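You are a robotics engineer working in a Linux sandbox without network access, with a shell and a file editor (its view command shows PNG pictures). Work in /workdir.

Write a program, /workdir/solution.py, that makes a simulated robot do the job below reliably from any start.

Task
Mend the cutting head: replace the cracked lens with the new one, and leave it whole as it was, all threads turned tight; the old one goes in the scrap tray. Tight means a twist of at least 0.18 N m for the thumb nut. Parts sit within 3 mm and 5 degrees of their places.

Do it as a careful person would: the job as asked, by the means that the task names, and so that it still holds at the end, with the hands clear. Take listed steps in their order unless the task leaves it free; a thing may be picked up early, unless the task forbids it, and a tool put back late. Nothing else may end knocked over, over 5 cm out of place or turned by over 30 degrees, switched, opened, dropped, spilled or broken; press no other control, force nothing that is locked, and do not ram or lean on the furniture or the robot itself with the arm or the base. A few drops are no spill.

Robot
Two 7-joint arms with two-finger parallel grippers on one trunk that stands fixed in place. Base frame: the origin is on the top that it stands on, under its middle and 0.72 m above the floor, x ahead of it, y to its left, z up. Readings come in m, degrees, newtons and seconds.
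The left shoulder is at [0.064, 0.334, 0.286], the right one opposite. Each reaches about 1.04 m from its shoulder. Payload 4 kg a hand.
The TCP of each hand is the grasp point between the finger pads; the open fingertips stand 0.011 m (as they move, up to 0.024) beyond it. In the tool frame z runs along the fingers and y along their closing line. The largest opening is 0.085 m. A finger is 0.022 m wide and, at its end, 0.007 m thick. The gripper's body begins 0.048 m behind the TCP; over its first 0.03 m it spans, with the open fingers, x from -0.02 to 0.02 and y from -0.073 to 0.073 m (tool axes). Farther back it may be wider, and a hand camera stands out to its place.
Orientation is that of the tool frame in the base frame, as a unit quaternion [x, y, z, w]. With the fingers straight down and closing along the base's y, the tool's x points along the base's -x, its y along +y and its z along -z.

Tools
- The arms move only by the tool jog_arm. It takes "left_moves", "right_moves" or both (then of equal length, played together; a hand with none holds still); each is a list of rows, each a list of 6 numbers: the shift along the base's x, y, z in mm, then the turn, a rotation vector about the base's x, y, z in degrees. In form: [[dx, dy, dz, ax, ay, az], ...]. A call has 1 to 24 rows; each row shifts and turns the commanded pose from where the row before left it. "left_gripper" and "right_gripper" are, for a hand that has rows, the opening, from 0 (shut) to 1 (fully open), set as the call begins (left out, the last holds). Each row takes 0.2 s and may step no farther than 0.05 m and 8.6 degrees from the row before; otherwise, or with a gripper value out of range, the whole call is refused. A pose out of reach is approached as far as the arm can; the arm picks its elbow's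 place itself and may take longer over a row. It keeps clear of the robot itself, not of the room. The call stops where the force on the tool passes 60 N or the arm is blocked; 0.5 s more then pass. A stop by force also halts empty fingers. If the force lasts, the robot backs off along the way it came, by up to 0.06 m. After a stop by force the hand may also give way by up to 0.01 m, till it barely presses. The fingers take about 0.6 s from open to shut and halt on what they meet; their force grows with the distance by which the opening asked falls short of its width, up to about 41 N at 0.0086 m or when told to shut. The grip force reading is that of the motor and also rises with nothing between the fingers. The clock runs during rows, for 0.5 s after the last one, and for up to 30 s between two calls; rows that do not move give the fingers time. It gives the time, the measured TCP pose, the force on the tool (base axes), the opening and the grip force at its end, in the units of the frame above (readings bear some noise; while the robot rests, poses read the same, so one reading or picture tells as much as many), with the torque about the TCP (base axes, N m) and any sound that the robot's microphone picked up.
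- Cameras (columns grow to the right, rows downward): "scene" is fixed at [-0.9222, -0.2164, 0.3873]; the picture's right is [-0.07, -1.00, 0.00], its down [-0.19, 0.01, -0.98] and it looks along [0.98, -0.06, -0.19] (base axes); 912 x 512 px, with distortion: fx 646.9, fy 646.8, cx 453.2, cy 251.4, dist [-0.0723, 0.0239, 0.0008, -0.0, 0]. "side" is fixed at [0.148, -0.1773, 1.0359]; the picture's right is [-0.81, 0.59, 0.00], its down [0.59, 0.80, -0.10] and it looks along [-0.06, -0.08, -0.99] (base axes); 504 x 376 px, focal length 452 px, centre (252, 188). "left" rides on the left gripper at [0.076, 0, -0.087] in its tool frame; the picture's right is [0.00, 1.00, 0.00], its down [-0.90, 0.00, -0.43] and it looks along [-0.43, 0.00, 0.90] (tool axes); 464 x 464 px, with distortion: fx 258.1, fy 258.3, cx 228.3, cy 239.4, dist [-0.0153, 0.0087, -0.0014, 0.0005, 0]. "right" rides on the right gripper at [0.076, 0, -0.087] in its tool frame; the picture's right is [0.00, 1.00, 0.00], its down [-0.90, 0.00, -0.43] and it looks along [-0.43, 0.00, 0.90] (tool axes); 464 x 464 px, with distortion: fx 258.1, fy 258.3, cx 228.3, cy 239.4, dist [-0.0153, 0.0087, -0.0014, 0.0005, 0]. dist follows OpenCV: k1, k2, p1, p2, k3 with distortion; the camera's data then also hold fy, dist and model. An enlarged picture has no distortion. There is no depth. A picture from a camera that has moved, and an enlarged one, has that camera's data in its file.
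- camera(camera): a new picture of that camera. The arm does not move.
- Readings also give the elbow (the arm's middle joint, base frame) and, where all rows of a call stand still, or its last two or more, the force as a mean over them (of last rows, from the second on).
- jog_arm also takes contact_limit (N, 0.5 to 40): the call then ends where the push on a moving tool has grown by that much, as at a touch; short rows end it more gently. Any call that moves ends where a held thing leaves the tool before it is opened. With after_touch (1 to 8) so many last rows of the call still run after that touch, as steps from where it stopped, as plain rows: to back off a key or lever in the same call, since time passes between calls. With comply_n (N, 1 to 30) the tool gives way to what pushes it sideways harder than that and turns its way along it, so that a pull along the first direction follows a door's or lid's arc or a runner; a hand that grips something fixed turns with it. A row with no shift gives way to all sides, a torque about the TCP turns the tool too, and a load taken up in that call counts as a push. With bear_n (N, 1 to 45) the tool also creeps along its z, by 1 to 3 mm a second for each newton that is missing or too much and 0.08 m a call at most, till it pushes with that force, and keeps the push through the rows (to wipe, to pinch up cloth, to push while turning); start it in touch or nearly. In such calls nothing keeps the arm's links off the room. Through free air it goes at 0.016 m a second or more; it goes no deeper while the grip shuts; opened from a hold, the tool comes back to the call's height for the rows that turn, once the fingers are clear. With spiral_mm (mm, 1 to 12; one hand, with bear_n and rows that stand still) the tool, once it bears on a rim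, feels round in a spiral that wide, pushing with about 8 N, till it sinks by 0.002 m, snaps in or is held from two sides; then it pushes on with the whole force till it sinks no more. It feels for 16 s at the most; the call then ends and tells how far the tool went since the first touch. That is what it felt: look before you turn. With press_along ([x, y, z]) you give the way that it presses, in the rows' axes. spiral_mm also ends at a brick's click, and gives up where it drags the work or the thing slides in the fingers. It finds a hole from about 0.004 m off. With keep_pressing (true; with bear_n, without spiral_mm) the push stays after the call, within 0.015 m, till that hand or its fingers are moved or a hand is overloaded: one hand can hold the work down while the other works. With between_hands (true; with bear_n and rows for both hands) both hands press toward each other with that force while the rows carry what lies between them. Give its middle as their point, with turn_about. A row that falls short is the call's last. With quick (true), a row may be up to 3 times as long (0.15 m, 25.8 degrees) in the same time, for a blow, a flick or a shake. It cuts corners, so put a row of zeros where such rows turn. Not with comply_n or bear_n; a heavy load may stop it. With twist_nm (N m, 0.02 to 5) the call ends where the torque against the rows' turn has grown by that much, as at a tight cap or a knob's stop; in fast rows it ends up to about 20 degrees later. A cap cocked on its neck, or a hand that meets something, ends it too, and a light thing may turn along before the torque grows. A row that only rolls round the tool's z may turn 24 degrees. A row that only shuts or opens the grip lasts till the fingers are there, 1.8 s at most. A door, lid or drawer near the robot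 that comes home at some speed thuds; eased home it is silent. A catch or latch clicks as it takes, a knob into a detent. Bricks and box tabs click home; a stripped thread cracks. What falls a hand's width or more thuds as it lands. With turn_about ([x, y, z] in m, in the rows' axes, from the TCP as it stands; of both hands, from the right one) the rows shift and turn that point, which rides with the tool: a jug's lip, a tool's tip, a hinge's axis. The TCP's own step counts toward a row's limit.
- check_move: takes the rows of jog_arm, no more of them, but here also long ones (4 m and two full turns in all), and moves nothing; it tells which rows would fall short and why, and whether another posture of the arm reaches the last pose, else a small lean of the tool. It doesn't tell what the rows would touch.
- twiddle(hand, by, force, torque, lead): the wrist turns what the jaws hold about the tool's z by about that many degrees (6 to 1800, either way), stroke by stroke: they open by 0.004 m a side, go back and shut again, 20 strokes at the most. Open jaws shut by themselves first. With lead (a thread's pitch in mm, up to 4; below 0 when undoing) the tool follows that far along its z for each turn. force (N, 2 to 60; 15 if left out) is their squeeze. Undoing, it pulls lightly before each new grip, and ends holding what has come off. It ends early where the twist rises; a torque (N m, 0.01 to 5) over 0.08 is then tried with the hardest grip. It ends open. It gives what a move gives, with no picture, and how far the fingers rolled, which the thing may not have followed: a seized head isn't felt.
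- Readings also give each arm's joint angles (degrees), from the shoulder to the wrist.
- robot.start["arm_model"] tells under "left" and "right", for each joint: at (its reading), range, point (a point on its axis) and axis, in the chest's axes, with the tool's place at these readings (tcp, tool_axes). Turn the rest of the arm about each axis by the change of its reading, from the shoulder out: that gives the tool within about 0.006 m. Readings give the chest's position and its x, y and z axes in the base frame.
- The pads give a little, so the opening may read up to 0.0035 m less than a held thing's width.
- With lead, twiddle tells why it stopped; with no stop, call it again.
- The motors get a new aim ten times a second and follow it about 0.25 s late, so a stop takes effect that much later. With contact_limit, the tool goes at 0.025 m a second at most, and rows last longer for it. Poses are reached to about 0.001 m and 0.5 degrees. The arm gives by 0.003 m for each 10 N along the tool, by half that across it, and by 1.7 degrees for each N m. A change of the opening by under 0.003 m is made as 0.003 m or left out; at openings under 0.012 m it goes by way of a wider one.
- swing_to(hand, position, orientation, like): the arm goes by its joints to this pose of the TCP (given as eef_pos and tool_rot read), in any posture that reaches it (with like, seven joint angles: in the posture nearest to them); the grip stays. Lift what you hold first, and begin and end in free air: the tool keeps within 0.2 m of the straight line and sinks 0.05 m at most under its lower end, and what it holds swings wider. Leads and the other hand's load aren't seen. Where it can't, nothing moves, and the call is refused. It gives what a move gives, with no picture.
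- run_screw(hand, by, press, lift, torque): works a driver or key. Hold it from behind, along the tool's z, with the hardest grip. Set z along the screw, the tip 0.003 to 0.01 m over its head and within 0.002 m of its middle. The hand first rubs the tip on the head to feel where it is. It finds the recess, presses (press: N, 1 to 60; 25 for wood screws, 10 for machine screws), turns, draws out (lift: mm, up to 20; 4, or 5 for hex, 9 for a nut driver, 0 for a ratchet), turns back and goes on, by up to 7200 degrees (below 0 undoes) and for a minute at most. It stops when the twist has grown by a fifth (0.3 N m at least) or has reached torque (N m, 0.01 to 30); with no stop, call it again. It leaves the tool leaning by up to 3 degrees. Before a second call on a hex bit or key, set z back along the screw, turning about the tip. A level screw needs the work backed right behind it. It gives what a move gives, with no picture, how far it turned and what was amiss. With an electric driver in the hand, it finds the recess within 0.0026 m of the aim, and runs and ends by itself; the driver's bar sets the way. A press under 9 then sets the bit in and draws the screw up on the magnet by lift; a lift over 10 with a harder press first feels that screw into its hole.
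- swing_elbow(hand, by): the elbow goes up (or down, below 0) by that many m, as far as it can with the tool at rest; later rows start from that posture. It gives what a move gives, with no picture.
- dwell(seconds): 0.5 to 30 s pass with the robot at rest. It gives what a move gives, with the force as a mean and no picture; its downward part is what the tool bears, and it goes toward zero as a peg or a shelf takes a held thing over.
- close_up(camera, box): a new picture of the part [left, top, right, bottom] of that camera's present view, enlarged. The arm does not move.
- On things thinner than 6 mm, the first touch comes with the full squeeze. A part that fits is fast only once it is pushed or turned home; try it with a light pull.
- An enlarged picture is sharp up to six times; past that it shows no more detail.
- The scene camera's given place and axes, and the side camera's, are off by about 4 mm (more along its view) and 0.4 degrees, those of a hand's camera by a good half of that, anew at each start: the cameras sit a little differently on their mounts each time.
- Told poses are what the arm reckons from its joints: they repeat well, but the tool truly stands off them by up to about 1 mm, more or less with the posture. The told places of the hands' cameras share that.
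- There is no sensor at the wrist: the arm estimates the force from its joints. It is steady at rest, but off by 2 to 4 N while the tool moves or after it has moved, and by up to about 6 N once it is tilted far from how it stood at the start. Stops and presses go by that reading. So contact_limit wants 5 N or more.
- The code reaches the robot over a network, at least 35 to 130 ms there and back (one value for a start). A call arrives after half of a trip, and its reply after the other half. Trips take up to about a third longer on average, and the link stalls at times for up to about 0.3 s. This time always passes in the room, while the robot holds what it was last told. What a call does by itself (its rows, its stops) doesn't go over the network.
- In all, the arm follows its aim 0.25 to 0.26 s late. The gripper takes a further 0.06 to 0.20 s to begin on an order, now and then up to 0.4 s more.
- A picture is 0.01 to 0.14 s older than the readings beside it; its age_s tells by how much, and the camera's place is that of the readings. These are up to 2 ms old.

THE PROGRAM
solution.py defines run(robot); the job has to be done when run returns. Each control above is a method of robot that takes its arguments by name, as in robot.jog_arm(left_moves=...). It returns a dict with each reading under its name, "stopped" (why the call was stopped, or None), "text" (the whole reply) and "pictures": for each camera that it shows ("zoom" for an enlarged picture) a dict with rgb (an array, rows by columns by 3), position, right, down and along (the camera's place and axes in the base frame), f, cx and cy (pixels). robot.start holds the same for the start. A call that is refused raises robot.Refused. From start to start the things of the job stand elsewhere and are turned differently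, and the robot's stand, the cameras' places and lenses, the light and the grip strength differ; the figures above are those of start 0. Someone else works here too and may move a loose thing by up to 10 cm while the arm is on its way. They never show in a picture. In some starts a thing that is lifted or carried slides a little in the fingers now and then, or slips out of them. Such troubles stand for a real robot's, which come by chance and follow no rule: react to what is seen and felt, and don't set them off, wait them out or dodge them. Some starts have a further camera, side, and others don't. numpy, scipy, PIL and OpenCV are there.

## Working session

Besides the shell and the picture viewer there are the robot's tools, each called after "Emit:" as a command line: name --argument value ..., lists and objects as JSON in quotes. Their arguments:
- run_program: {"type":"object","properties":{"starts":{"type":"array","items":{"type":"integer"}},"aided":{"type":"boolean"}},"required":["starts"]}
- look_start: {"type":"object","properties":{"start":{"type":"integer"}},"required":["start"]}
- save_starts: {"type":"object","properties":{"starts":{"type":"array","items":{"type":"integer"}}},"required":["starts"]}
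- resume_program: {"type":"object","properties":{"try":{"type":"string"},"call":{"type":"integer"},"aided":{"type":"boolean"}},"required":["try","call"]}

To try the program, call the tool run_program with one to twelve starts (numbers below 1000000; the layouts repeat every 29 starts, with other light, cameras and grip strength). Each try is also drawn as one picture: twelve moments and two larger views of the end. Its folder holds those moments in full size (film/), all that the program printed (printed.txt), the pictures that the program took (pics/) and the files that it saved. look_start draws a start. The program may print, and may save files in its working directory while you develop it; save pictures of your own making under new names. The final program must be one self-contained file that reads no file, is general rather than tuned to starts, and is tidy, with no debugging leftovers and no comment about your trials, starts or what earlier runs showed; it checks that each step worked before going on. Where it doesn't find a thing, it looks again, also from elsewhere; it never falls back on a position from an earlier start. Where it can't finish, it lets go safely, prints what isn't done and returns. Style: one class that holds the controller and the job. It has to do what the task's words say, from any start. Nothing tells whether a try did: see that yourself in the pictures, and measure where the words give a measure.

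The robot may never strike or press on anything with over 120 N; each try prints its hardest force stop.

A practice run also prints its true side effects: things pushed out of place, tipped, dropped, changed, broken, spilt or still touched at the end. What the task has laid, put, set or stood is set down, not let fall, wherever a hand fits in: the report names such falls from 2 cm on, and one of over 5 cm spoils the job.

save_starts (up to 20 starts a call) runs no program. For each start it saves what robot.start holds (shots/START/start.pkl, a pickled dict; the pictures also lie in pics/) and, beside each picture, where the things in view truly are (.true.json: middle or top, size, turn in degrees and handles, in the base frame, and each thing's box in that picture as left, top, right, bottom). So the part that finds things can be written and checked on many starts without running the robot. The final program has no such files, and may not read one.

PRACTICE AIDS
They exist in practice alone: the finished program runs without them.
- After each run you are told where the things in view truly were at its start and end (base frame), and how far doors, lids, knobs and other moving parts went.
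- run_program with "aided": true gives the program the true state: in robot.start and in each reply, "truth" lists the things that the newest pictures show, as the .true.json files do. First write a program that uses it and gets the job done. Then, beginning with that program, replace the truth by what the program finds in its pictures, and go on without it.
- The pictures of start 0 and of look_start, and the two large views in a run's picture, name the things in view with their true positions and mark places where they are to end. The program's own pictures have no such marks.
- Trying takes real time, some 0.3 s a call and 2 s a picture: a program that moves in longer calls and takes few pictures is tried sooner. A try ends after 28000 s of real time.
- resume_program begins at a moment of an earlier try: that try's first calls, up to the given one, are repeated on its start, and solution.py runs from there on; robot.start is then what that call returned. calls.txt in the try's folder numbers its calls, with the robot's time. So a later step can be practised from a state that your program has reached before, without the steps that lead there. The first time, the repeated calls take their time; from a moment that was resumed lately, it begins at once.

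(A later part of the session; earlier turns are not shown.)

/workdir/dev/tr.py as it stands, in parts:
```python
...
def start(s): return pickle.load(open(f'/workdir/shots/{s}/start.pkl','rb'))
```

View /workdir/dev/m0.png

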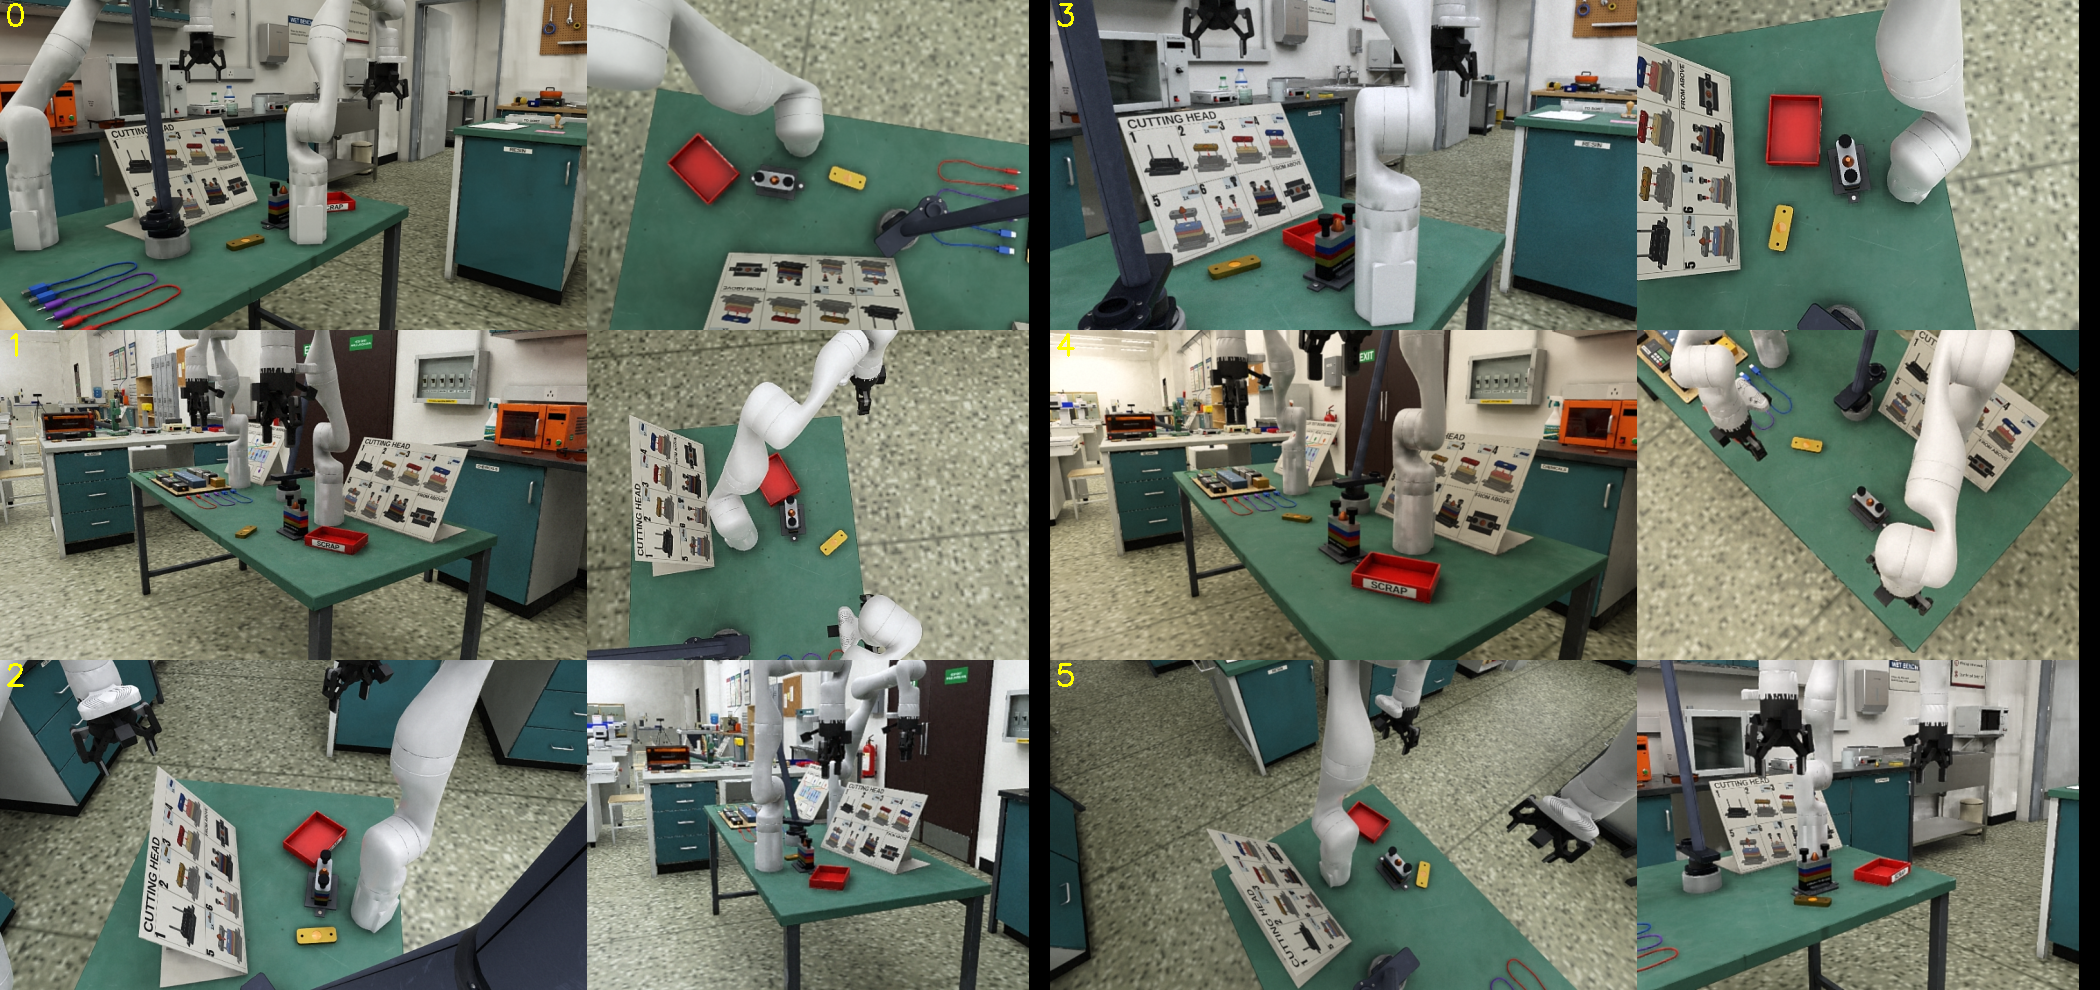

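View /workdir/dev/m6.png

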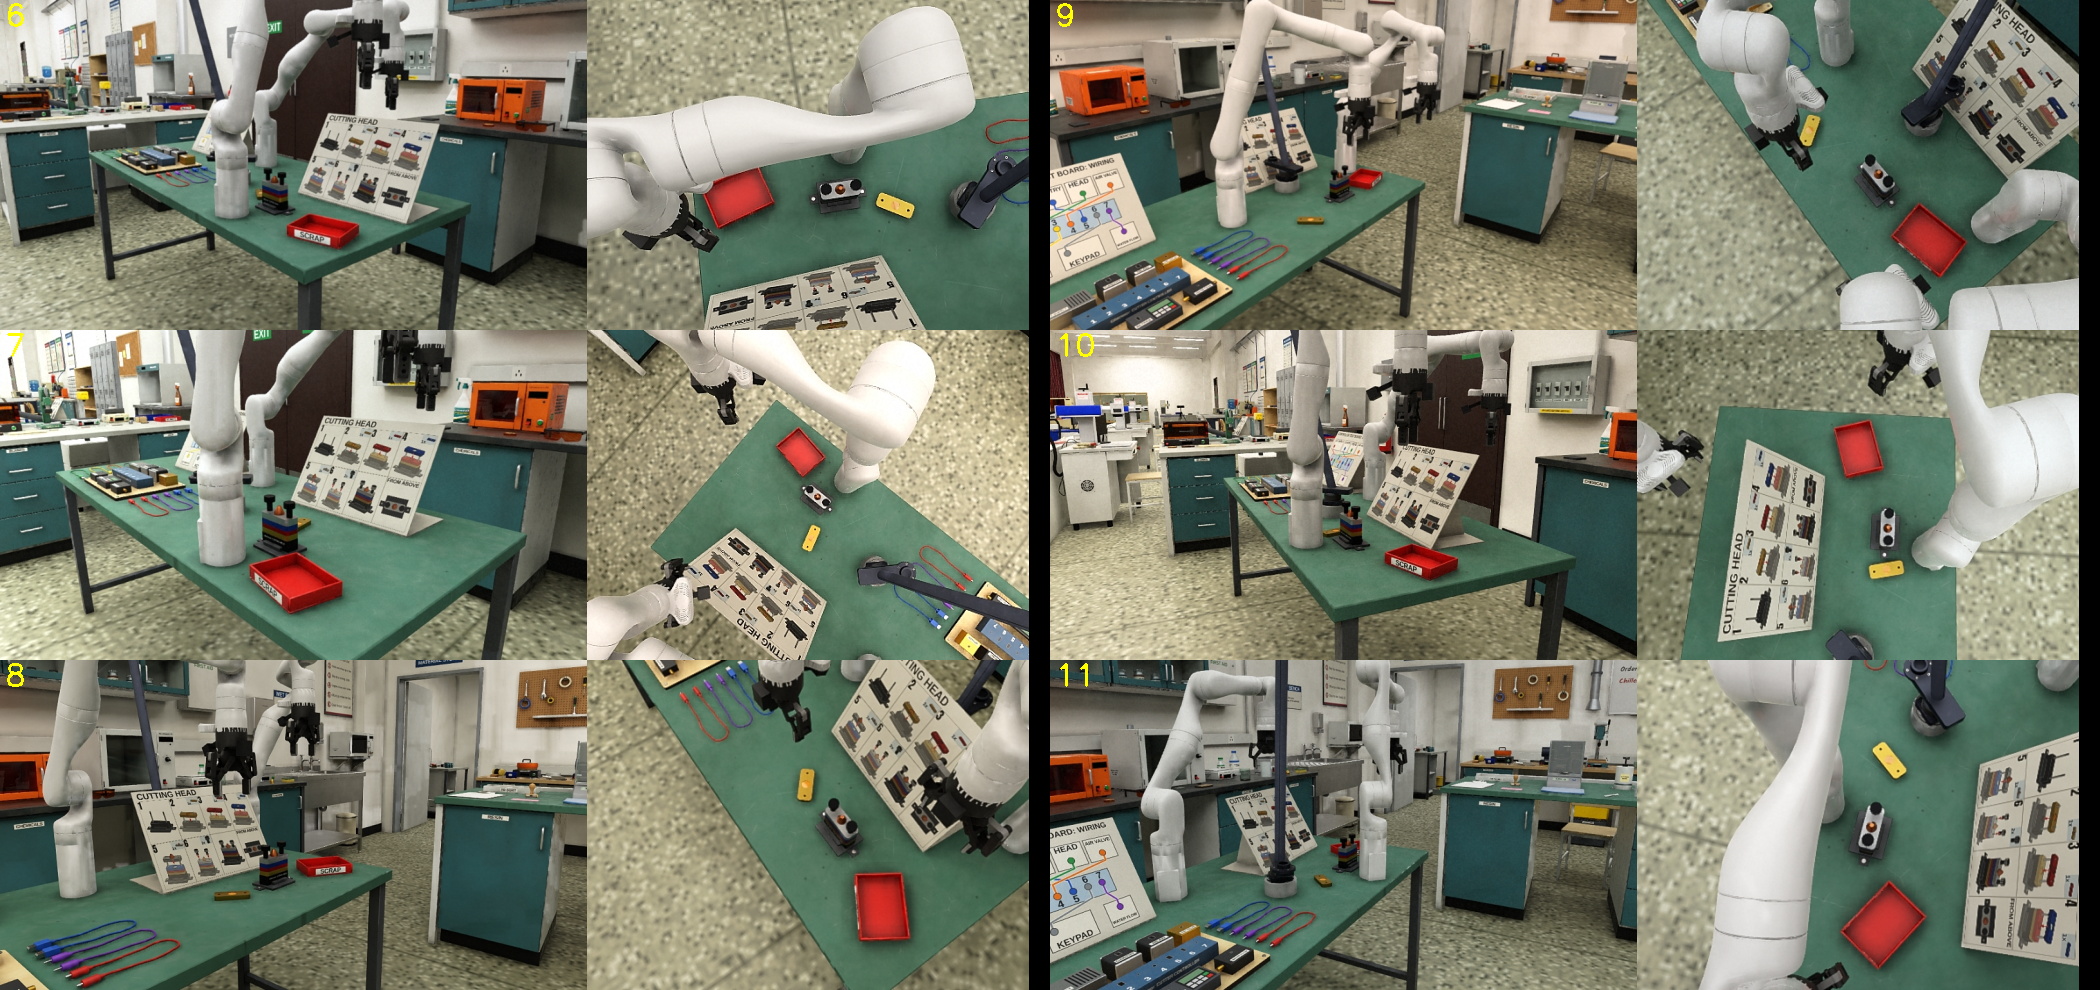

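View /workdir/dev/m12.png

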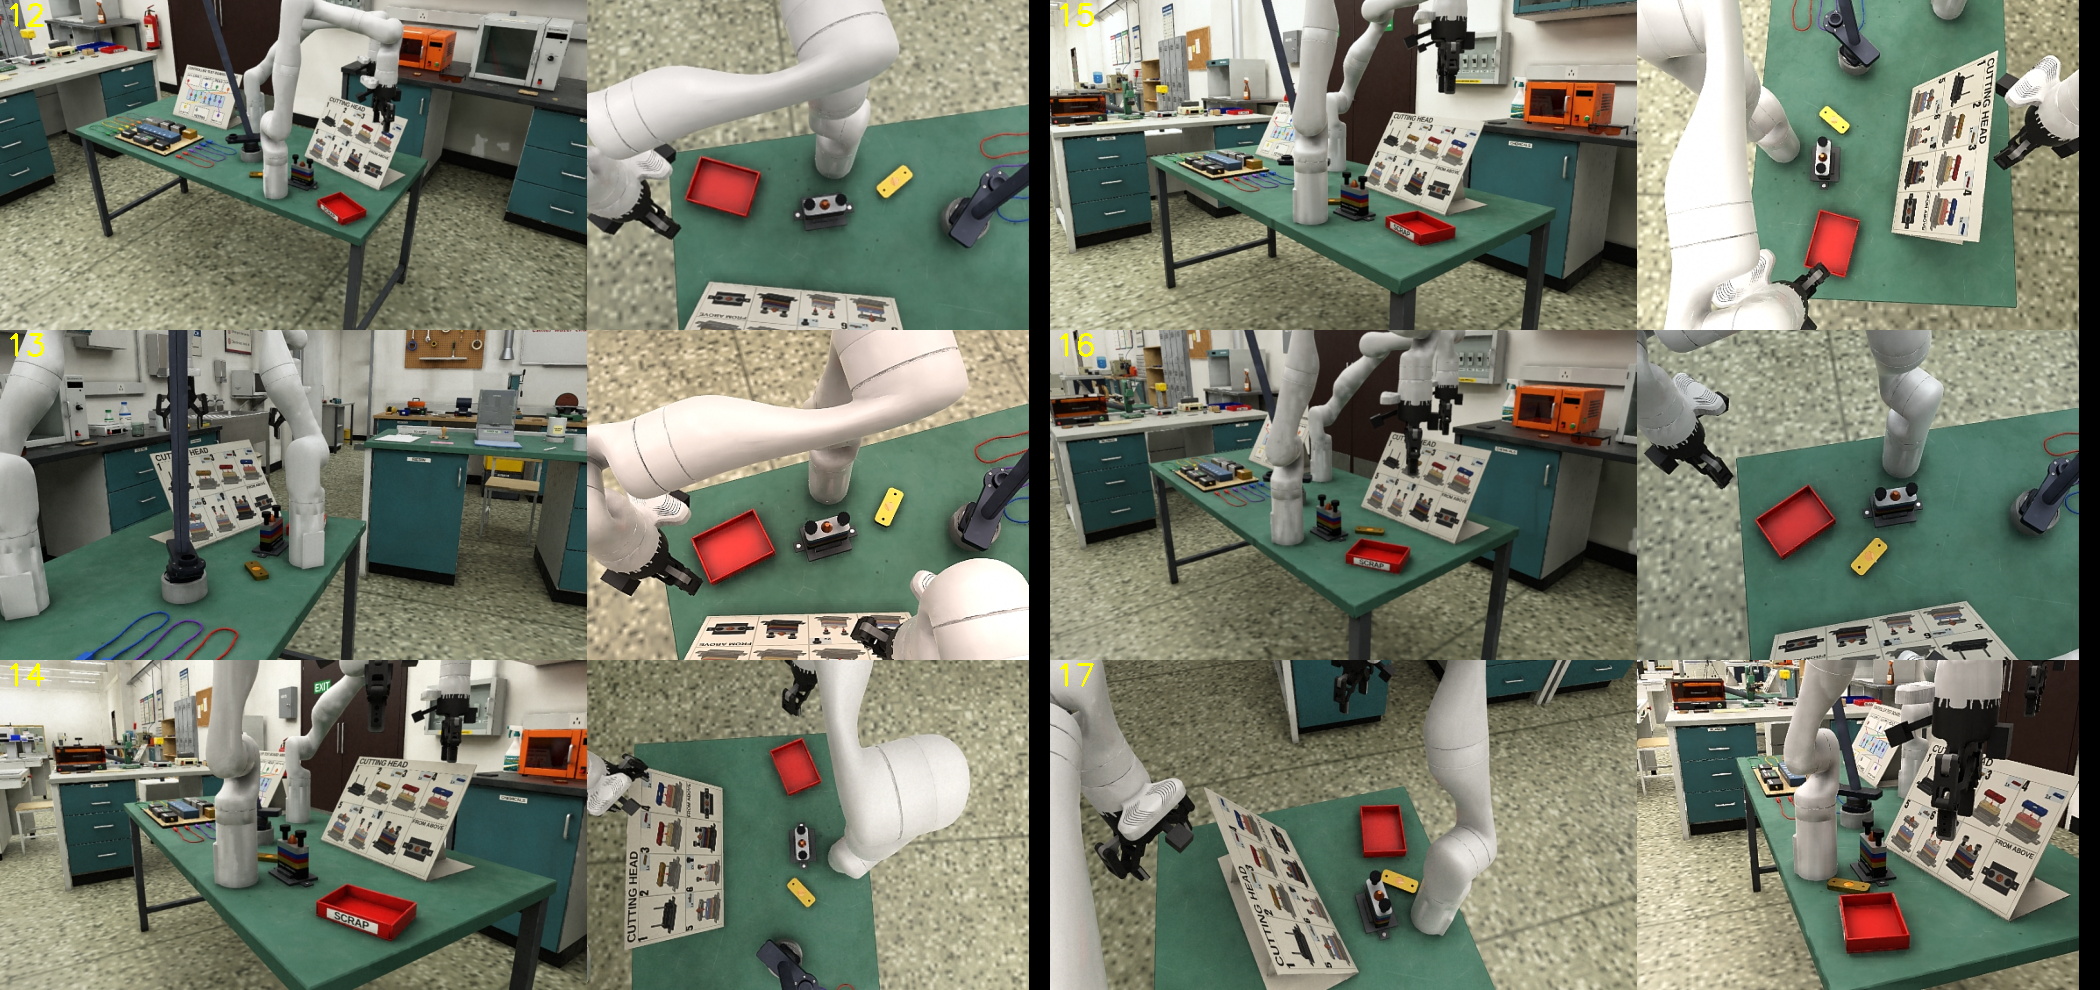

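View /workdir/dev/m24.png

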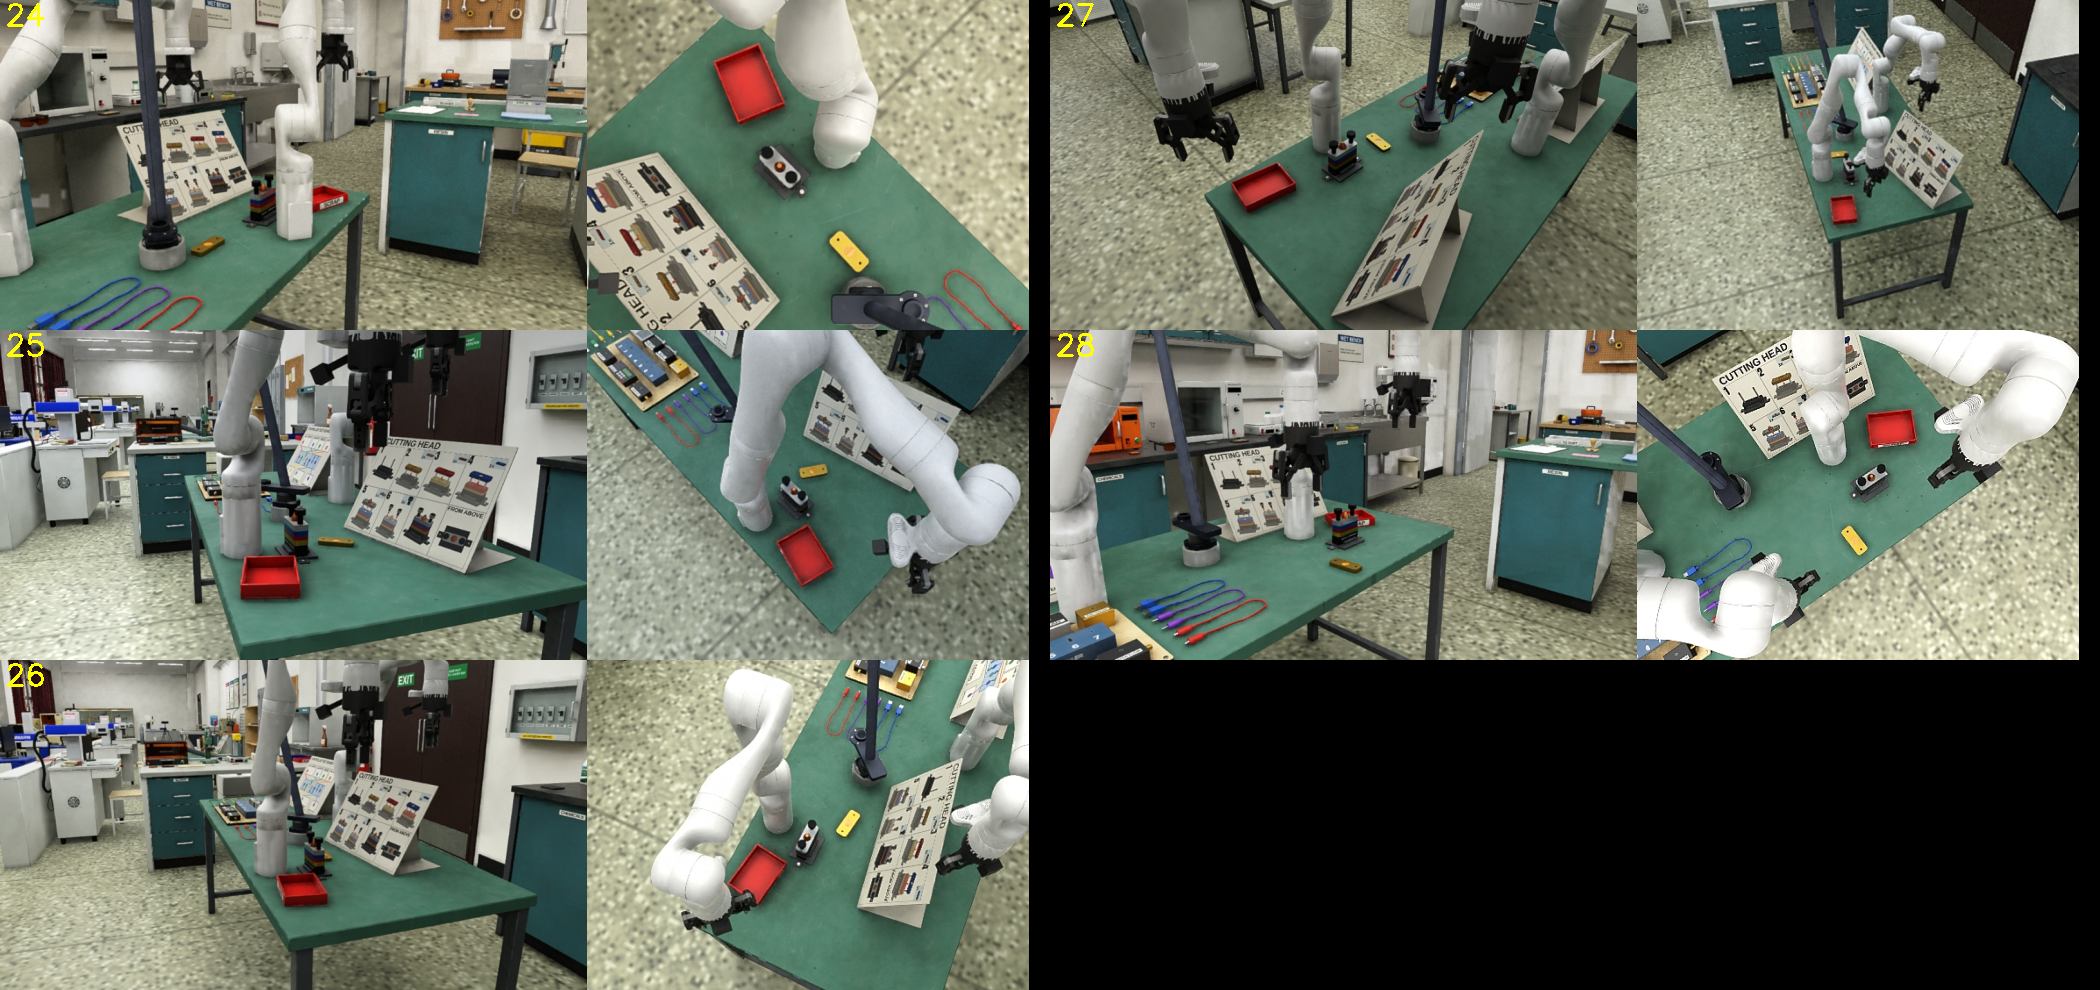

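```bash
cd /workdir; cat > solution.py <<'E'
def run(robot):
    print(robot.start.keys())
    print(robot.start.get('truth'))
    print([m for m in dir(robot) if not m.startswith('__')])
    for box in ([100,150,420,420],[385,305,505,460],[235,385,340,440]):
        r=robot.close_up(camera='scene',box=box)
        print(r['text'], r.keys(), {k:(v if k!='rgb' else v.shape) for k,v in r['pictures']['zoom'].items()})
    r=robot.close_up(camera='side',box=[205,145,285,240])
    r=robot.close_up(camera='side',box=[130,225,200,295])
E
```

```text
(no output)
```

Emit:
run_program --starts '[3]' --aided true

```text
start 3: the program ran to its end; ended at 0 s after 5 calls; force stops 0; side effects: none; picture: runs/003_start3/film.png
truly, at the start (base frame, m): new lens middle [0.218, -0.094, 0.006], turned -64.0 degrees; spacer plate middle [0.177, -0.276, 0.053], turned -45.0 degrees; window cell middle [0.177, -0.276, 0.064], turned -45.0 degrees; nozzle block middle [0.177, -0.276, 0.086], turned -45.0 degrees; thumb nut middle [0.153, -0.252, 0.101], turned -45.0 degrees; thumb nut middle [0.201, -0.3, 0.101], turned -45.0 degrees; cracked lens middle [0.177, -0.276, 0.042], turned -45.0 degrees; scrap top [0.32, -0.275, 0.004], turned -56.0 degrees; leaflet middle [0.447, -0.071, 0.133], turned -48.0 degrees; scrap tray middle [0.32, -0.275, 0.015], turned -56.0 degrees
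truly, at the end (base frame, m): new lens middle [0.218, -0.094, 0.006], turned -64.0 degrees; spacer plate middle [0.177, -0.276, 0.053], turned -45.0 degrees; window cell middle [0.177, -0.276, 0.064], turned -45.0 degrees; nozzle block middle [0.177, -0.276, 0.086], turned -45.0 degrees; thumb nut middle [0.153, -0.252, 0.101], turned -45.0 degrees; thumb nut middle [0.201, -0.3, 0.101], turned -45.0 degrees; cracked lens middle [0.177, -0.276, 0.042], turned -45.0 degrees; scrap top [0.32, -0.275, 0.004], turned -56.0 degrees; leaflet middle [0.447, -0.071, 0.133], turned -48.0 degrees; scrap tray middle [0.32, -0.275, 0.015], turned -56.0 degrees
, 0.012]}, {'name': 'spacer plate', 'centre': [0.177, -0.276, 0.053], 'size': [0.092, 0.036, 0.01], 'yaw': -45.0, 'tilt': 0, 'foot_top_z': [0.048, 0.058]}, {'name': 'window cell', 'centre': [0.177, -0.276, 0.064], 'size': [0.092, 0.036, 0.012], 'yaw': -45.0, 'tilt': 0, 'foot_top_z': [0.058, 0.07]}, {'name': 'nozzle block', 'centre': [0.177, -0.276, 0.086], 'size': [0.092, 0.036, 0.033], 'yaw': -45.0, 'tilt': 0, 'foot_top_z': [0.07, 0.103]}, {'name': 'thumb nut', 'centre': [0.153, -0.252, 0.101], 'size': [0.026, 0.026, 0.035], 'yaw': -45.0, 'tilt': 0, 'foot_top_z': [0.084, 0.119]}, {'name': 'thumb nut', 'centre': [0.201, -0.3, 0.101], 'size': [0.026, 0.026, 0.035], 'yaw': -45.0, 'tilt': 0, 'foot_top_z': [0.084, 0.119]}, {'name': 'cracked lens', 'centre': [0.177, -0.276, 0.042], 'size': [0.092, 0.036, 0.012], 'yaw': -45.0, 'tilt': 0, 'foot_top_z': [0.036, 0.048]}, {'name': 'scrap', 'top': [0.32, -0.275, 0.004], 'size': [0.134, 0.094], 'yaw': -56.0}, {'name': 'leaflet', 'centre': [0.447, -0.071, 0.133], 'size': [0.42, 0.193, 0.265], 'yaw': -48.0, 'tilt': 0, 'foot_top_z': [0.0, 0.265]}, {'name': 'scrap tray', 'centre': [0.32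, -0.275, 0.015], 'size': [0.15, 0.11, 0.03], 'yaw': -56.0, 'tilt': 0, 'foot_top_z': [0.0, 0.03]}]
['Refused', '_answer', '_n', 'start']
1.86 times; it has an f, cx and cy of its own dict_keys(['stopped', 'text', '1.86 times; it has an f, cx and cy of its own', 'truth', 'pictures']) {'position': array([-0.4935, -0.1702,  0.3637]), 'right': array([-0.169 , -0.9856,  0.    ]), 'down': array([-0.2174,  0.0373, -0.9754]), 'along': array([ 0.9613, -0.1648, -0.2206]), 'f': 1202.7, 'cx': 823.1, 'cy': 193.0, 'age_s': 0.064, 'rgb': (514, 912, 3)}
3.28 times; it has an f, cx and cy of its own dict_keys(['stopped', 'text', '3.28 times; it has an f, cx and cy of its own', 'truth', 'pictures']) {'position': array([-0.4935, -0.1702,  0.3637]), 'right': array([-0.169 , -0.9856,  0.    ]), 'down': array([-0.2174,  0.0373, -0.9754]), 'along': array([ 0.9613, -0.1648, -0.2206]), 'f': 2123.4, 'cx': 483.0, 'cy': -176.0, 'age_s': 0.058, 'rgb': (514, 912, 3)}
8.49 times; it has an f, cx and cy of its own dict_keys(['stopped', 'text', '8.49 times; it has an f, cx and cy of its own', 'truth', 'pictures']) {'position': array([-0.4935, -0.1702,  0.3637]), 'right': array([-0.169 , -0.9856,  0.    ]), 'down': array([-0.2174,  0.0373, -0.9754]), 'along': array([ 0.9613, -0.1648, -0.2206]), 'f': 5494.6, 'cx': 1878.3, 'cy': -1124.6, 'age_s': 0.051, 'rgb': (514, 912, 3)}
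```

```bash
cd /workdir; ls -R runs/003_start3 | head -60; cat runs/003_start3/calls.txt; cat > dev/mont.py <<'E'
import sys,cv2,numpy as np
# mont.py out cols h files...
out,cols,h=sys.argv[1],int(sys.argv[2]),int(sys.argv[3])
ims=[]
for f in sys.argv[4:]:
    im=cv2.imread(f); im=cv2.resize(im,(int(im.shape[1]*h/im.shape[0]),h),interpolation=cv2.INTER_AREA if h<im.shape[0] else cv2.INTER_CUBIC)
    cv2.putText(im,f.split('/')[-1][:-4],(3,14),0,0.5,(0,255,255),1); ims.append(im)
w=max(i.shape[1] for i in ims); rows=(len(ims)+cols-1)//cols
o=np.zeros((rows*h,cols*w,3),np.uint8)
for k,i in enumerate(ims): o[k//cols*h:k//cols*h+h,k%cols*w:k%cols*w+i.shape[1]]=i
cv2.imwrite(out,o)
E
python3 dev/mont.py dev/a.png 2 514 $(ls runs/003_start3/pics/*zoom*.png | head -4)
```

```text
runs/003_start3:
calls.txt
film
film.png
pics
printed.txt
solution.py

runs/003_start3/film:
00_0s.png
01_0s.png
02_0s.png
03_0s.png
04_0s.png
05_0s.png
06_0s.png
07_0s.png
08_0s.png
09_0s.png
10_0s.png
11_0s.png

runs/003_start3/pics:
000_left.json
000_left.png
000_right.json
000_right.png
000_scene.json
000_scene.png
000_side.json
000_side.png
001_zoom.json
001_zoom.png
002_zoom.json
002_zoom.png
003_zoom.json
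003_zoom.png
004_zoom.json
004_zoom.png
005_zoom.json
005_zoom.png
1 0.1 s close_up
2 0.1 s close_up
3 0.2 s close_up
4 0.2 s close_up
5 0.3 s close_up
```

View /workdir/dev/a.png

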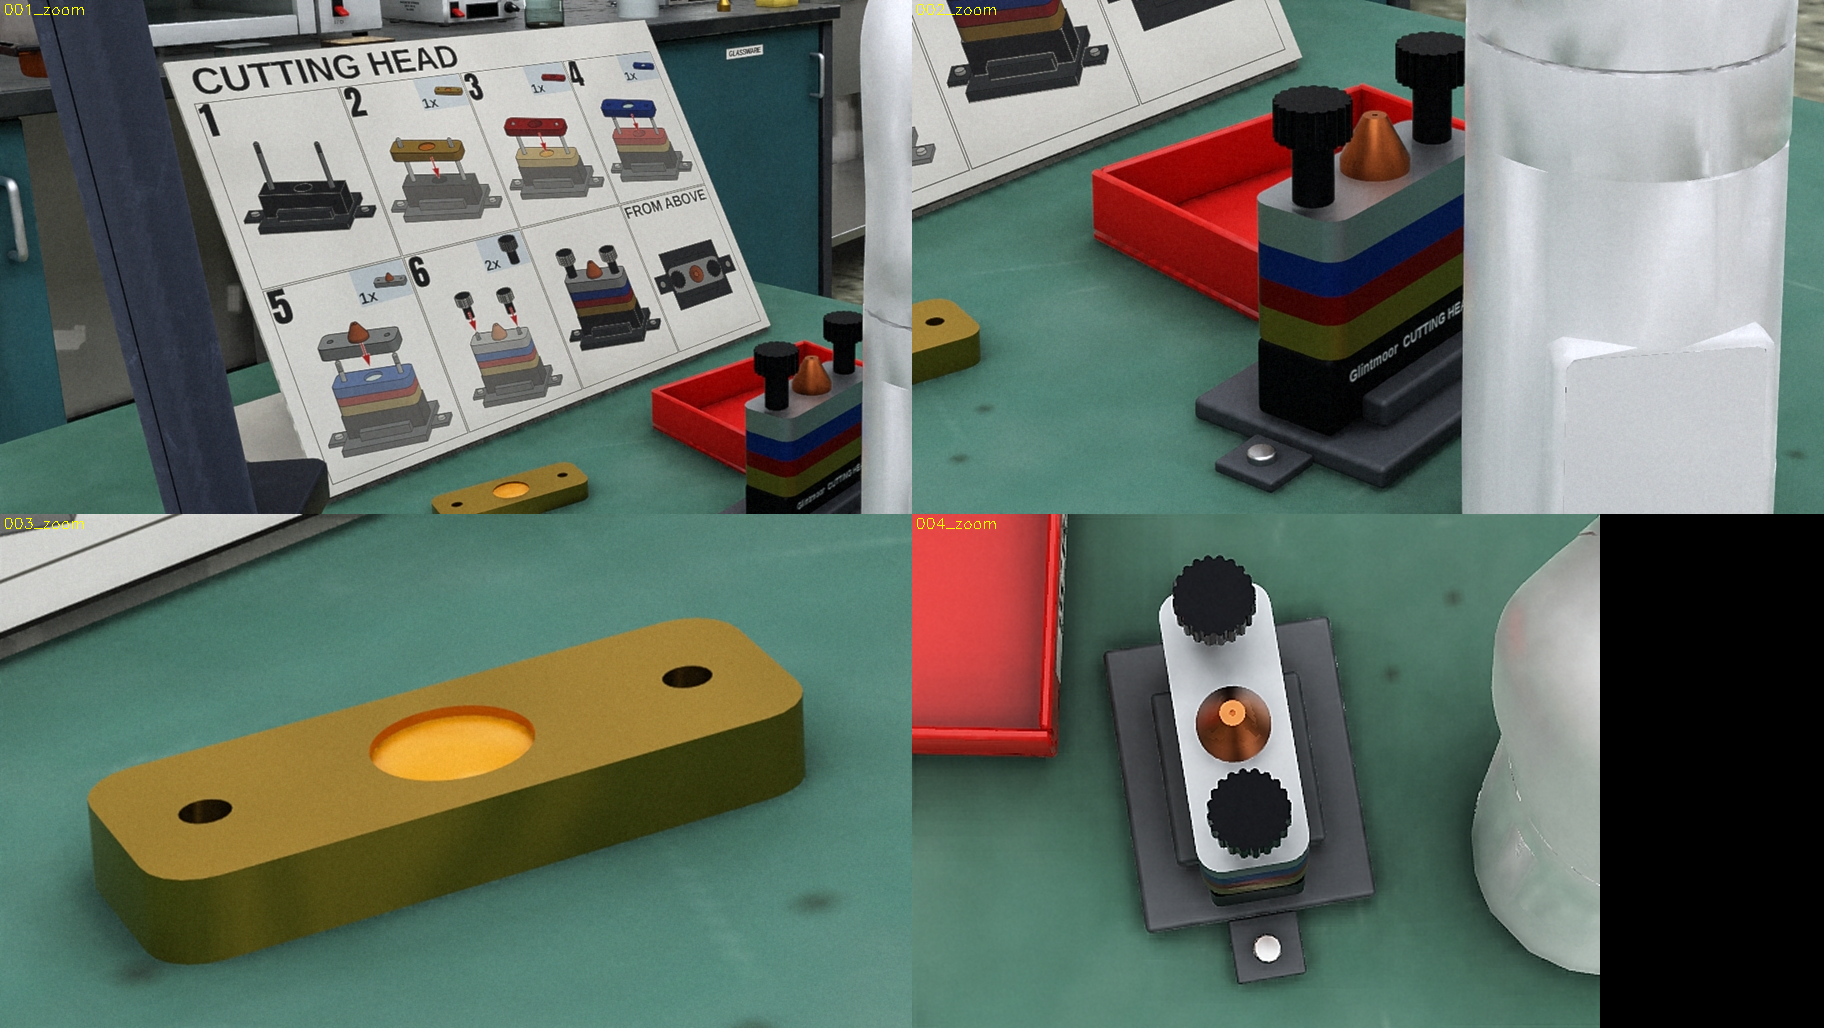

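```bash
cd /workdir; cat > dev/base.py <<'E'
import numpy as np, time
from scipy.spatial.transform import Rotation as Rot
def down(yaw):
    c,s=np.cos(np.radians(yaw)),np.sin(np.radians(yaw))
    return np.array([[c,s,0],[s,-c,0],[0,0,-1.]])
class B:
    def __init__(s,robot,hand):
        s.robot=robot; s.hand=hand; s.r=dict(robot.start)
    def pos(s): return np.array(s.r[s.hand+'_eef_pos'])
    def rot(s): return Rot.from_quat(s.r[s.hand+'_tool_rot']).as_matrix()
    def show(s,tag,full=False):
        r=s.r;h=s.hand; R=s.rot()
        print(tag,'t',r['clock'],'p',r[h+'_eef_pos'],'yaw %.2f'%np.degrees(np.arctan2(R[1,0],R[0,0])),'tilt',np.degrees(R[:2,2]).round(2),'F',r[h+'_force'],'T',r[h+'_ft_torque'],'w',r[h+'_width'],r[h+'_gripper_force'],'q',r[h+'_joint angles'],'stop',r['stopped'])
        if full: print(r['text'])
        else:
            ex=[l for l in r['text'].split('\n') if not l.startswith(('left_','right_','chest','clock'))]
            if ex: print('    ',ex)
    def rows(s,p,R,step=0.03,ang=8,n=None):
        d=np.array(p)-s.pos(); w=Rot.from_matrix(R@s.rot().T).as_rotvec(degrees=True)
        n=n or max(1,int(np.ceil(max(np.linalg.norm(d)/step,np.linalg.norm(w)/ang))))
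        return [list(map(float,np.r_[d*1000/n,w/n]))]*n
    def jog(s,rows,grip=None,**k):
        k[s.hand+'_moves']=rows
        if grip is not None: k[s.hand+'_gripper']=grip/0.085
        r=s.robot.jog_arm(**k); s.r.update(r); return r
    def go(s,p,R=None,grip=None,step=0.03,**k):
        R=s.rot() if R is None else R
        rows=s.rows(p,R,step)
        for i in range(0,len(rows),24):
            r=s.jog(rows[i:i+24],grip,**k)
            if r['stopped']: break
        s.show('go %s'%np.round(p,4)); return r
    def check(s,p,R):
        return s.robot.check_move(**{s.hand+'_moves':s.rows(p,R,n=1)})
    def call(s,name,full=False,**k):
        r=getattr(s.robot,name)(**k); s.r.update(r); s.show(name+str(k),full); return r
    def pic(s,cam=None):
        r=s.robot.camera(camera=cam or s.hand)
        return r
    def truth(s,r,names=('nut','lens','plate','cell','block')):
        for t in r.get('truth',[]):
            if any(n in t['name'] for n in names): print('      T',t['name'],t['centre'],t['yaw'],t['tilt'])
E
cat dev/base.py > solution.py; cat >> solution.py <<'E'
def run(robot):
    b=B(robot,'left')
    C=np.array([0.1768,-0.2758]); u=np.array([1,-1])/2**.5
    t=time.time()
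    r=b.go([0.25,-0.2,0.38],down(180)); print(r.keys(), r['pictures'].keys(), time.time()-t); print(r['text'])
    for yaw in (135,-45,45,-135,-90,0,90):
        print(yaw, b.check([*C,0.06],down(yaw))['text'])
    b.go([0.2,-0.25,0.3],down(60))
    b.go([*C,0.25],down(-45))
    b.pic()
    b.go([*C,0.17],down(-45),grip=0.045)
    b.pic(); robot.close_up(camera='left',box=[116,116,348,348])
    N=C+0.034*u
    b.go([*N,0.16],down(-45))
    b.go([*N,0.131],down(-45),step=0.01)
    b.go([*N,0.131],down(-45),step=0.01)
    b.pic()
    b.call('twiddle',True,hand='left',by=-360,lead=-1.0)
    b.truth(b.pic(),['nut'])
    b.call('twiddle',True,hand='left',by=-1800,lead=-1.0)
    b.truth(b.pic(),['nut'])
E
```

```text
(no output)
```

Emit:
run_program --starts '[0]' --aided true

```text
start 0: the program ran to its end; ended at 20 s after 22 calls; force stops 0; side effects: none; picture: runs/004_start0/film.png
truly, at the start (base frame, m): new lens middle [0.023, -0.177, 0.006], turned 125.0 degrees; spacer plate middle [0.177, -0.276, 0.053], turned -45.0 degrees; window cell middle [0.177, -0.276, 0.064], turned -45.0 degrees; nozzle block middle [0.177, -0.276, 0.086], turned -45.0 degrees; thumb nut middle [0.153, -0.252, 0.101], turned -45.0 degrees; thumb nut middle [0.201, -0.3, 0.101], turned -45.0 degrees; cracked lens middle [0.177, -0.276, 0.042], turned -45.0 degrees; scrap top [0.308, -0.414, 0.004], turned -81.0 degrees; leaflet middle [0.275, 0.002, 0.133], turned -38.0 degrees; scrap tray middle [0.308, -0.414, 0.015], turned -81.0 degrees
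truly, at the end (base frame, m): new lens middle [0.023, -0.177, 0.006], turned 125.0 degrees; spacer plate middle [0.177, -0.276, 0.053], turned -45.0 degrees; window cell middle [0.177, -0.276, 0.064], turned -45.0 degrees; nozzle block middle [0.177, -0.276, 0.086], turned -45.0 degrees; thumb nut middle [0.153, -0.252, 0.101], turned -45.0 degrees; thumb nut middle [0.201, -0.3, 0.101], turned -45.0 degrees; cracked lens middle [0.177, -0.276, 0.042], turned -45.0 degrees; scrap top [0.308, -0.414, 0.004], turned -81.0 degrees; leaflet middle [0.275, 0.002, 0.133], turned -38.0 degrees; scrap tray middle [0.308, -0.414, 0.015], turned -81.0 degrees
; short by 0.008 m and 6.0 degrees)', "left joints allow a turn about the tool's z of: [0.0, -360.0]"]
twiddle{'hand': 'left', 'by': -360, 'lead': -1.0} t 17.5 p [0.2023, -0.2383, 0.3034] yaw 75.78 tilt [ 0.18 -1.17] F [0.1, -0.1, 0.6] T [-0.23, 0.04, -0.02] w 0.0 32.7 q [54.3, 66.2, -106.9, 49.4, 81.9, 116.6, 175.1] stop the jaws are shut, and hold nothing
clock: 17.5
left_eef_pos: [0.2023, -0.2383, 0.3034]
left_tool_rot: [0.789, 0.614, -0.005, 0.009]
left_force: [0.1, -0.1, 0.6]
left_mean force: [0.12, -0.07, 0.58]
left_ft_torque: [-0.23, 0.04, -0.02]
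left_width: 0.0
left_gripper_force: 32.7
left_joint angles: [54.3, 66.2, -106.9, 49.4, 81.9, 116.6, 175.1]
left_elbow: [0.295, 0.027, 0.4609]
right_eef_pos: [0.4239, -0.6216, 0.296]
right_tool_rot: [0.0, 1.0, 0.0, 0.0]
right_force: [0.0, 0.1, -0.2]
right_mean force: [-0.01, 0.12, -0.2]
right_ft_torque: [-0.02, 0.01, 0.0]
right_width: 0.0852
right_gripper_force: 0.1
right_joint angles: [-31.2, 22.3, 11.6, 80.8, -4.5, 77.4, -137.1]
right_elbow: [0.195, -0.4181, 0.6751]
chest position: [0.0, 0.0, 0.2859]
chest axes: [[1.0, 0.0, 0.0], [0.0, 1.0, 0.0], [0.0, 0.0, 1.0]]
fingers rolled: 0.0
strokes: 0
stopped: the jaws are shut, and hold nothing
      T thumb nut [0.153, -0.252, 0.101] -45.0 0
      T thumb nut [0.201, -0.3, 0.101] -45.0 0
twiddle{'hand': 'left', 'by': -1800, 'lead': -1.0} t 19.8 p [0.2023, -0.2383, 0.3034] yaw 75.78 tilt [ 0.18 -1.17] F [0.1, 0.0, 0.6] T [-0.26, 0.04, -0.02] w 0.0 33.3 q [54.3, 66.2, -106.9, 49.4, 81.9, 116.6, 175.1] stop the jaws are shut, and hold nothing
clock: 19.8
left_eef_pos: [0.2023, -0.2383, 0.3034]
left_tool_rot: [0.789, 0.614, -0.005, 0.009]
left_force: [0.1, 0.0, 0.6]
left_mean force: [0.11, -0.05, 0.58]
left_ft_torque: [-0.26, 0.04, -0.02]
left_width: 0.0
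left_gripper_force: 33.3
left_joint angles: [54.3, 66.2, -106.9, 49.4, 81.9, 116.6, 175.1]
left_elbow: [0.295, 0.027, 0.4609]
right_eef_pos: [0.4239, -0.6216, 0.296]
right_tool_rot: [0.0, 1.0, 0.0, 0.0]
right_force: [0.0, 0.0, -0.3]
right_mean force: [0.01, 0.11, -0.22]
right_ft_torque: [0.01, 0.0, 0.0]
right_width: 0.0852
right_gripper_force: 0.0
right_joint angles: [-31.2, 22.3, 11.6, 80.8, -4.5, 77.4, -137.1]
right_elbow: [0.195, -0.4181, 0.6751]
chest position: [0.0, 0.0, 0.2859]
chest axes: [[1.0, 0.0, 0.0], [0.0, 1.0, 0.0], [0.0, 0.0, 1.0]]
fingers rolled: 0.0
strokes: 0
stopped: the jaws are shut, and hold nothing
      T thumb nut [0.153, -0.252, 0.101] -45.0 0
      T thumb nut [0.201, -0.3, 0.101] -45.0 0
```

```bash
cd /workdir; grep -v -E '^(left_|right_|chest|clock)' runs/004_start0/printed.txt | head -42 | cut -c1-700; ls runs/004_start0/pics | grep png
```

```text
go [ 0.25 -0.2   0.38] t 3.2 p [0.2506, -0.1999, 0.3809] yaw 180.00 tilt [0. 0.] F [0.3, 0.8, 0.8] T [-0.05, -0.09, -0.19] w 0.0852 0.1 q [68.6, 37.8, -4.1, 39.2, 2.6, 103.1, 108.7] stop None
     ["left joints allow a turn about the tool's z of: [70.0, -300.0]"]
dict_keys(['stopped', 'text', 'clock', 'left_eef_pos', 'left_tool_rot', 'left_force', 'left_ft_torque', 'left_width', 'left_gripper_force', 'left_joint angles', 'left_elbow', 'right_eef_pos', 'right_tool_rot', 'right_force', 'right_ft_torque', 'right_width', 'right_gripper_force', 'right_joint angles', 'right_elbow', "left joints allow a turn about the tool's z of", 'chest position', 'chest axes', 'truth', 'pictures']) dict_keys([]) 3.103935956954956
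left joints allow a turn about the tool's z of: [70.0, -300.0]
135 left hand would fall short: row 1 (row 1: the arm would meet the robot's body; short by 0.005 m and 1.0 degrees; no clear posture reaches the last pose from here; it does with the tool turned by [-11.0, 11.0, 0.0] degrees about the base axes)
-45 left hand would fall short: row 1 (row 1: the arm would meet the robot's body; short by 0.011 m and 5.0 degrees; no clear posture reaches the last pose from here; it does with the tool turned by [-15.0, 0.0, 0.0] degrees about the base axes)
45 left hand would fall short: row 1 (row 1: joint 7 at its end (1 is at the shoulder); short by 0.056 m and 23.0 degrees; another posture of the arm reaches the last pose)
-135 left hand would fall short: row 1 (row 1: the arm would meet the other arm; short by 0.109 m and 15.0 degrees; no clear posture reaches the last pose from here; it does with the tool turned by [-11.0, 11.0, 0.0] degrees about the base axes)
-90 every row is in reach
0 every row is in reach
90 every row is in reach
go [ 0.2  -0.25  0.3 ] t 8.6 p [0.2069, -0.2405, 0.311] yaw 78.55 tilt [ 0.15 -0.18] F [1.5, 0.7, 1.3] T [-0.07, 0.36, 0.04] w 0.0852 0.0 q [55.7, 65.0, -104.8, 45.0, 81.4, 117.5, 175.3] stop None
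     ['left hand out of reach, approached as far as the arm can: row 14 (row 14: joint 6, 7 at its end (1 is at the shoulder); short by 0.003 m and 3.0 degrees)', "left joints allow a turn about the tool's z of: [0.0, -360.0]"]
go [ 0.1768 -0.2758  0.25  ] t 9.6 p [0.2058, -0.2403, 0.31] yaw 78.23 tilt [ 0.14 -0.18] F [0.3, 0.6, 0.6] T [0.04, -0.04, 0.11] w 0.0852 0.0 q [55.7, 65.0, -104.8, 45.3, 81.3, 117.4, 175.5] stop None
     ['left hand out of reach, approached as far as the arm can: row 1 (row 1: joint 6, 7 at its end (1 is at the shoulder); short by 0.004 m and 7.0 degrees)', "left joints allow a turn about the tool's z of: [0.0, -360.0]"]
go [ 0.1768 -0.2758  0.17  ] t 11.1 p [0.2051, -0.2396, 0.3086] yaw 77.34 tilt [ 0.18 -0.59] F [-0.1, -0.9, 0.5] T [-0.05, -0.11, 0.04] w 0.0451 0.0 q [55.0, 65.2, -105.1, 46.9, 81.0, 116.8, 175.4] stop None
     ['left hand out of reach, approached as far as the arm can: row 1 (row 1: joint 6, 7 at its end (1 is at the shoulder); short by 0.008 m and 7.0 degrees)', "left joints allow a turn about the tool's z of: [0.0, -360.0]"]
go [ 0.2008 -0.2998  0.16  ] t 13.2 p [0.2043, -0.2396, 0.3075] yaw 76.76 tilt [ 0.09 -0.66] F [-0.2, -0.4, -0.2] T [-0.01, -0.14, -0.05] w 0.0451 0.1 q [55.1, 65.8, -106.6, 47.2, 82.3, 117.4, 175.4] stop None
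     ['left hand out of reach, approached as far as the arm can: row 1 (row 1: joint 6, 7 at its end (1 is at the shoulder); short by 0.009 m and 7.0 degrees)', "left joints allow a turn about the tool's z of: [0.0, -360.0]"]
go [ 0.2008 -0.2998  0.131 ] t 14.0 p [0.2037, -0.2394, 0.3056] yaw 76.28 tilt [ 0.08 -0.66] F [1.1, -0.1, 0.8] T [-0.03, -0.06, 0.08] w 0.0451 0.1 q [55.0, 66.0, -106.6, 47.7, 82.2, 117.2, 175.6] stop None
     ['left hand out of reach, approached as far as the arm can: row 1 (row 1: joint 6, 7 at its end (1 is at the shoulder); short by 0.008 m and 6.0 degrees)', "left joints allow a turn about the tool's z of: [0.0, -360.0]"]
go [ 0.2008 -0.2998  0.131 ] t 14.9 p [0.2023, -0.2383, 0.3033] yaw 75.78 tilt [ 0.18 -1.17] F [0.2, -0.1, 0.6] T [-0.24, 0.05, -0.02] w 0.0451 0.0 q [54.2, 66.2, -106.9, 49.4, 81.9, 116.6, 175.1] stop None
     ['left hand out of reach, approached as far as the arm can: row 1 (row 1: joint 6, 7 at its end (1 is at the shoulder); short by 0.008 m and 6.0 degrees)', "left joints allow a turn about the tool's z of: [0.0, -360.0]"]
twiddle{'hand': 'left', 'by': -360, 'lead': -1.0} t 17.5 p [0.2023, -0.2383, 0.3034] yaw 75.78 tilt [ 0.18 -1.17] F [0.1, -0.1, 0.6] T [-0.23, 0.04, -0.02] w 0.0 32.7 q [54.3, 66.2, -106.9, 49.4, 81.9, 116.6, 175.1] stop the jaws are shut, and hold nothing
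fingers rolled: 0.0
strokes: 0
stopped: the jaws are shut, and hold nothing
      T thumb nut [0.153, -0.252, 0.101] -45.0 0
      T thumb nut [0.201, -0.3, 0.101] -45.0 0
twiddle{'hand': 'left', 'by': -1800, 'lead': -1.0} t 19.8 p [0.2023, -0.2383, 0.3034] yaw 75.78 tilt [ 0.18 -1.17] F [0.1, 0.0, 0.6] T [-0.26, 0.04, -0.02] w 0.0 33.3 q [54.3, 66.2, -106.9, 49.4, 81.9, 116.6, 175.1] stop the jaws are shut, and hold nothing
fingers rolled: 0.0
strokes: 0
stopped: the jaws are shut, and hold nothing
      T thumb nut [0.153, -0.252, 0.101] -45.0 0
      T thumb nut [0.201, -0.3, 0.101] -45.0 0
000_left.png
000_right.png
000_scene.png
000_side.png
012_left.png
014_left.png
015_zoom.png
020_left.png
022_left.png
025_left.png
```

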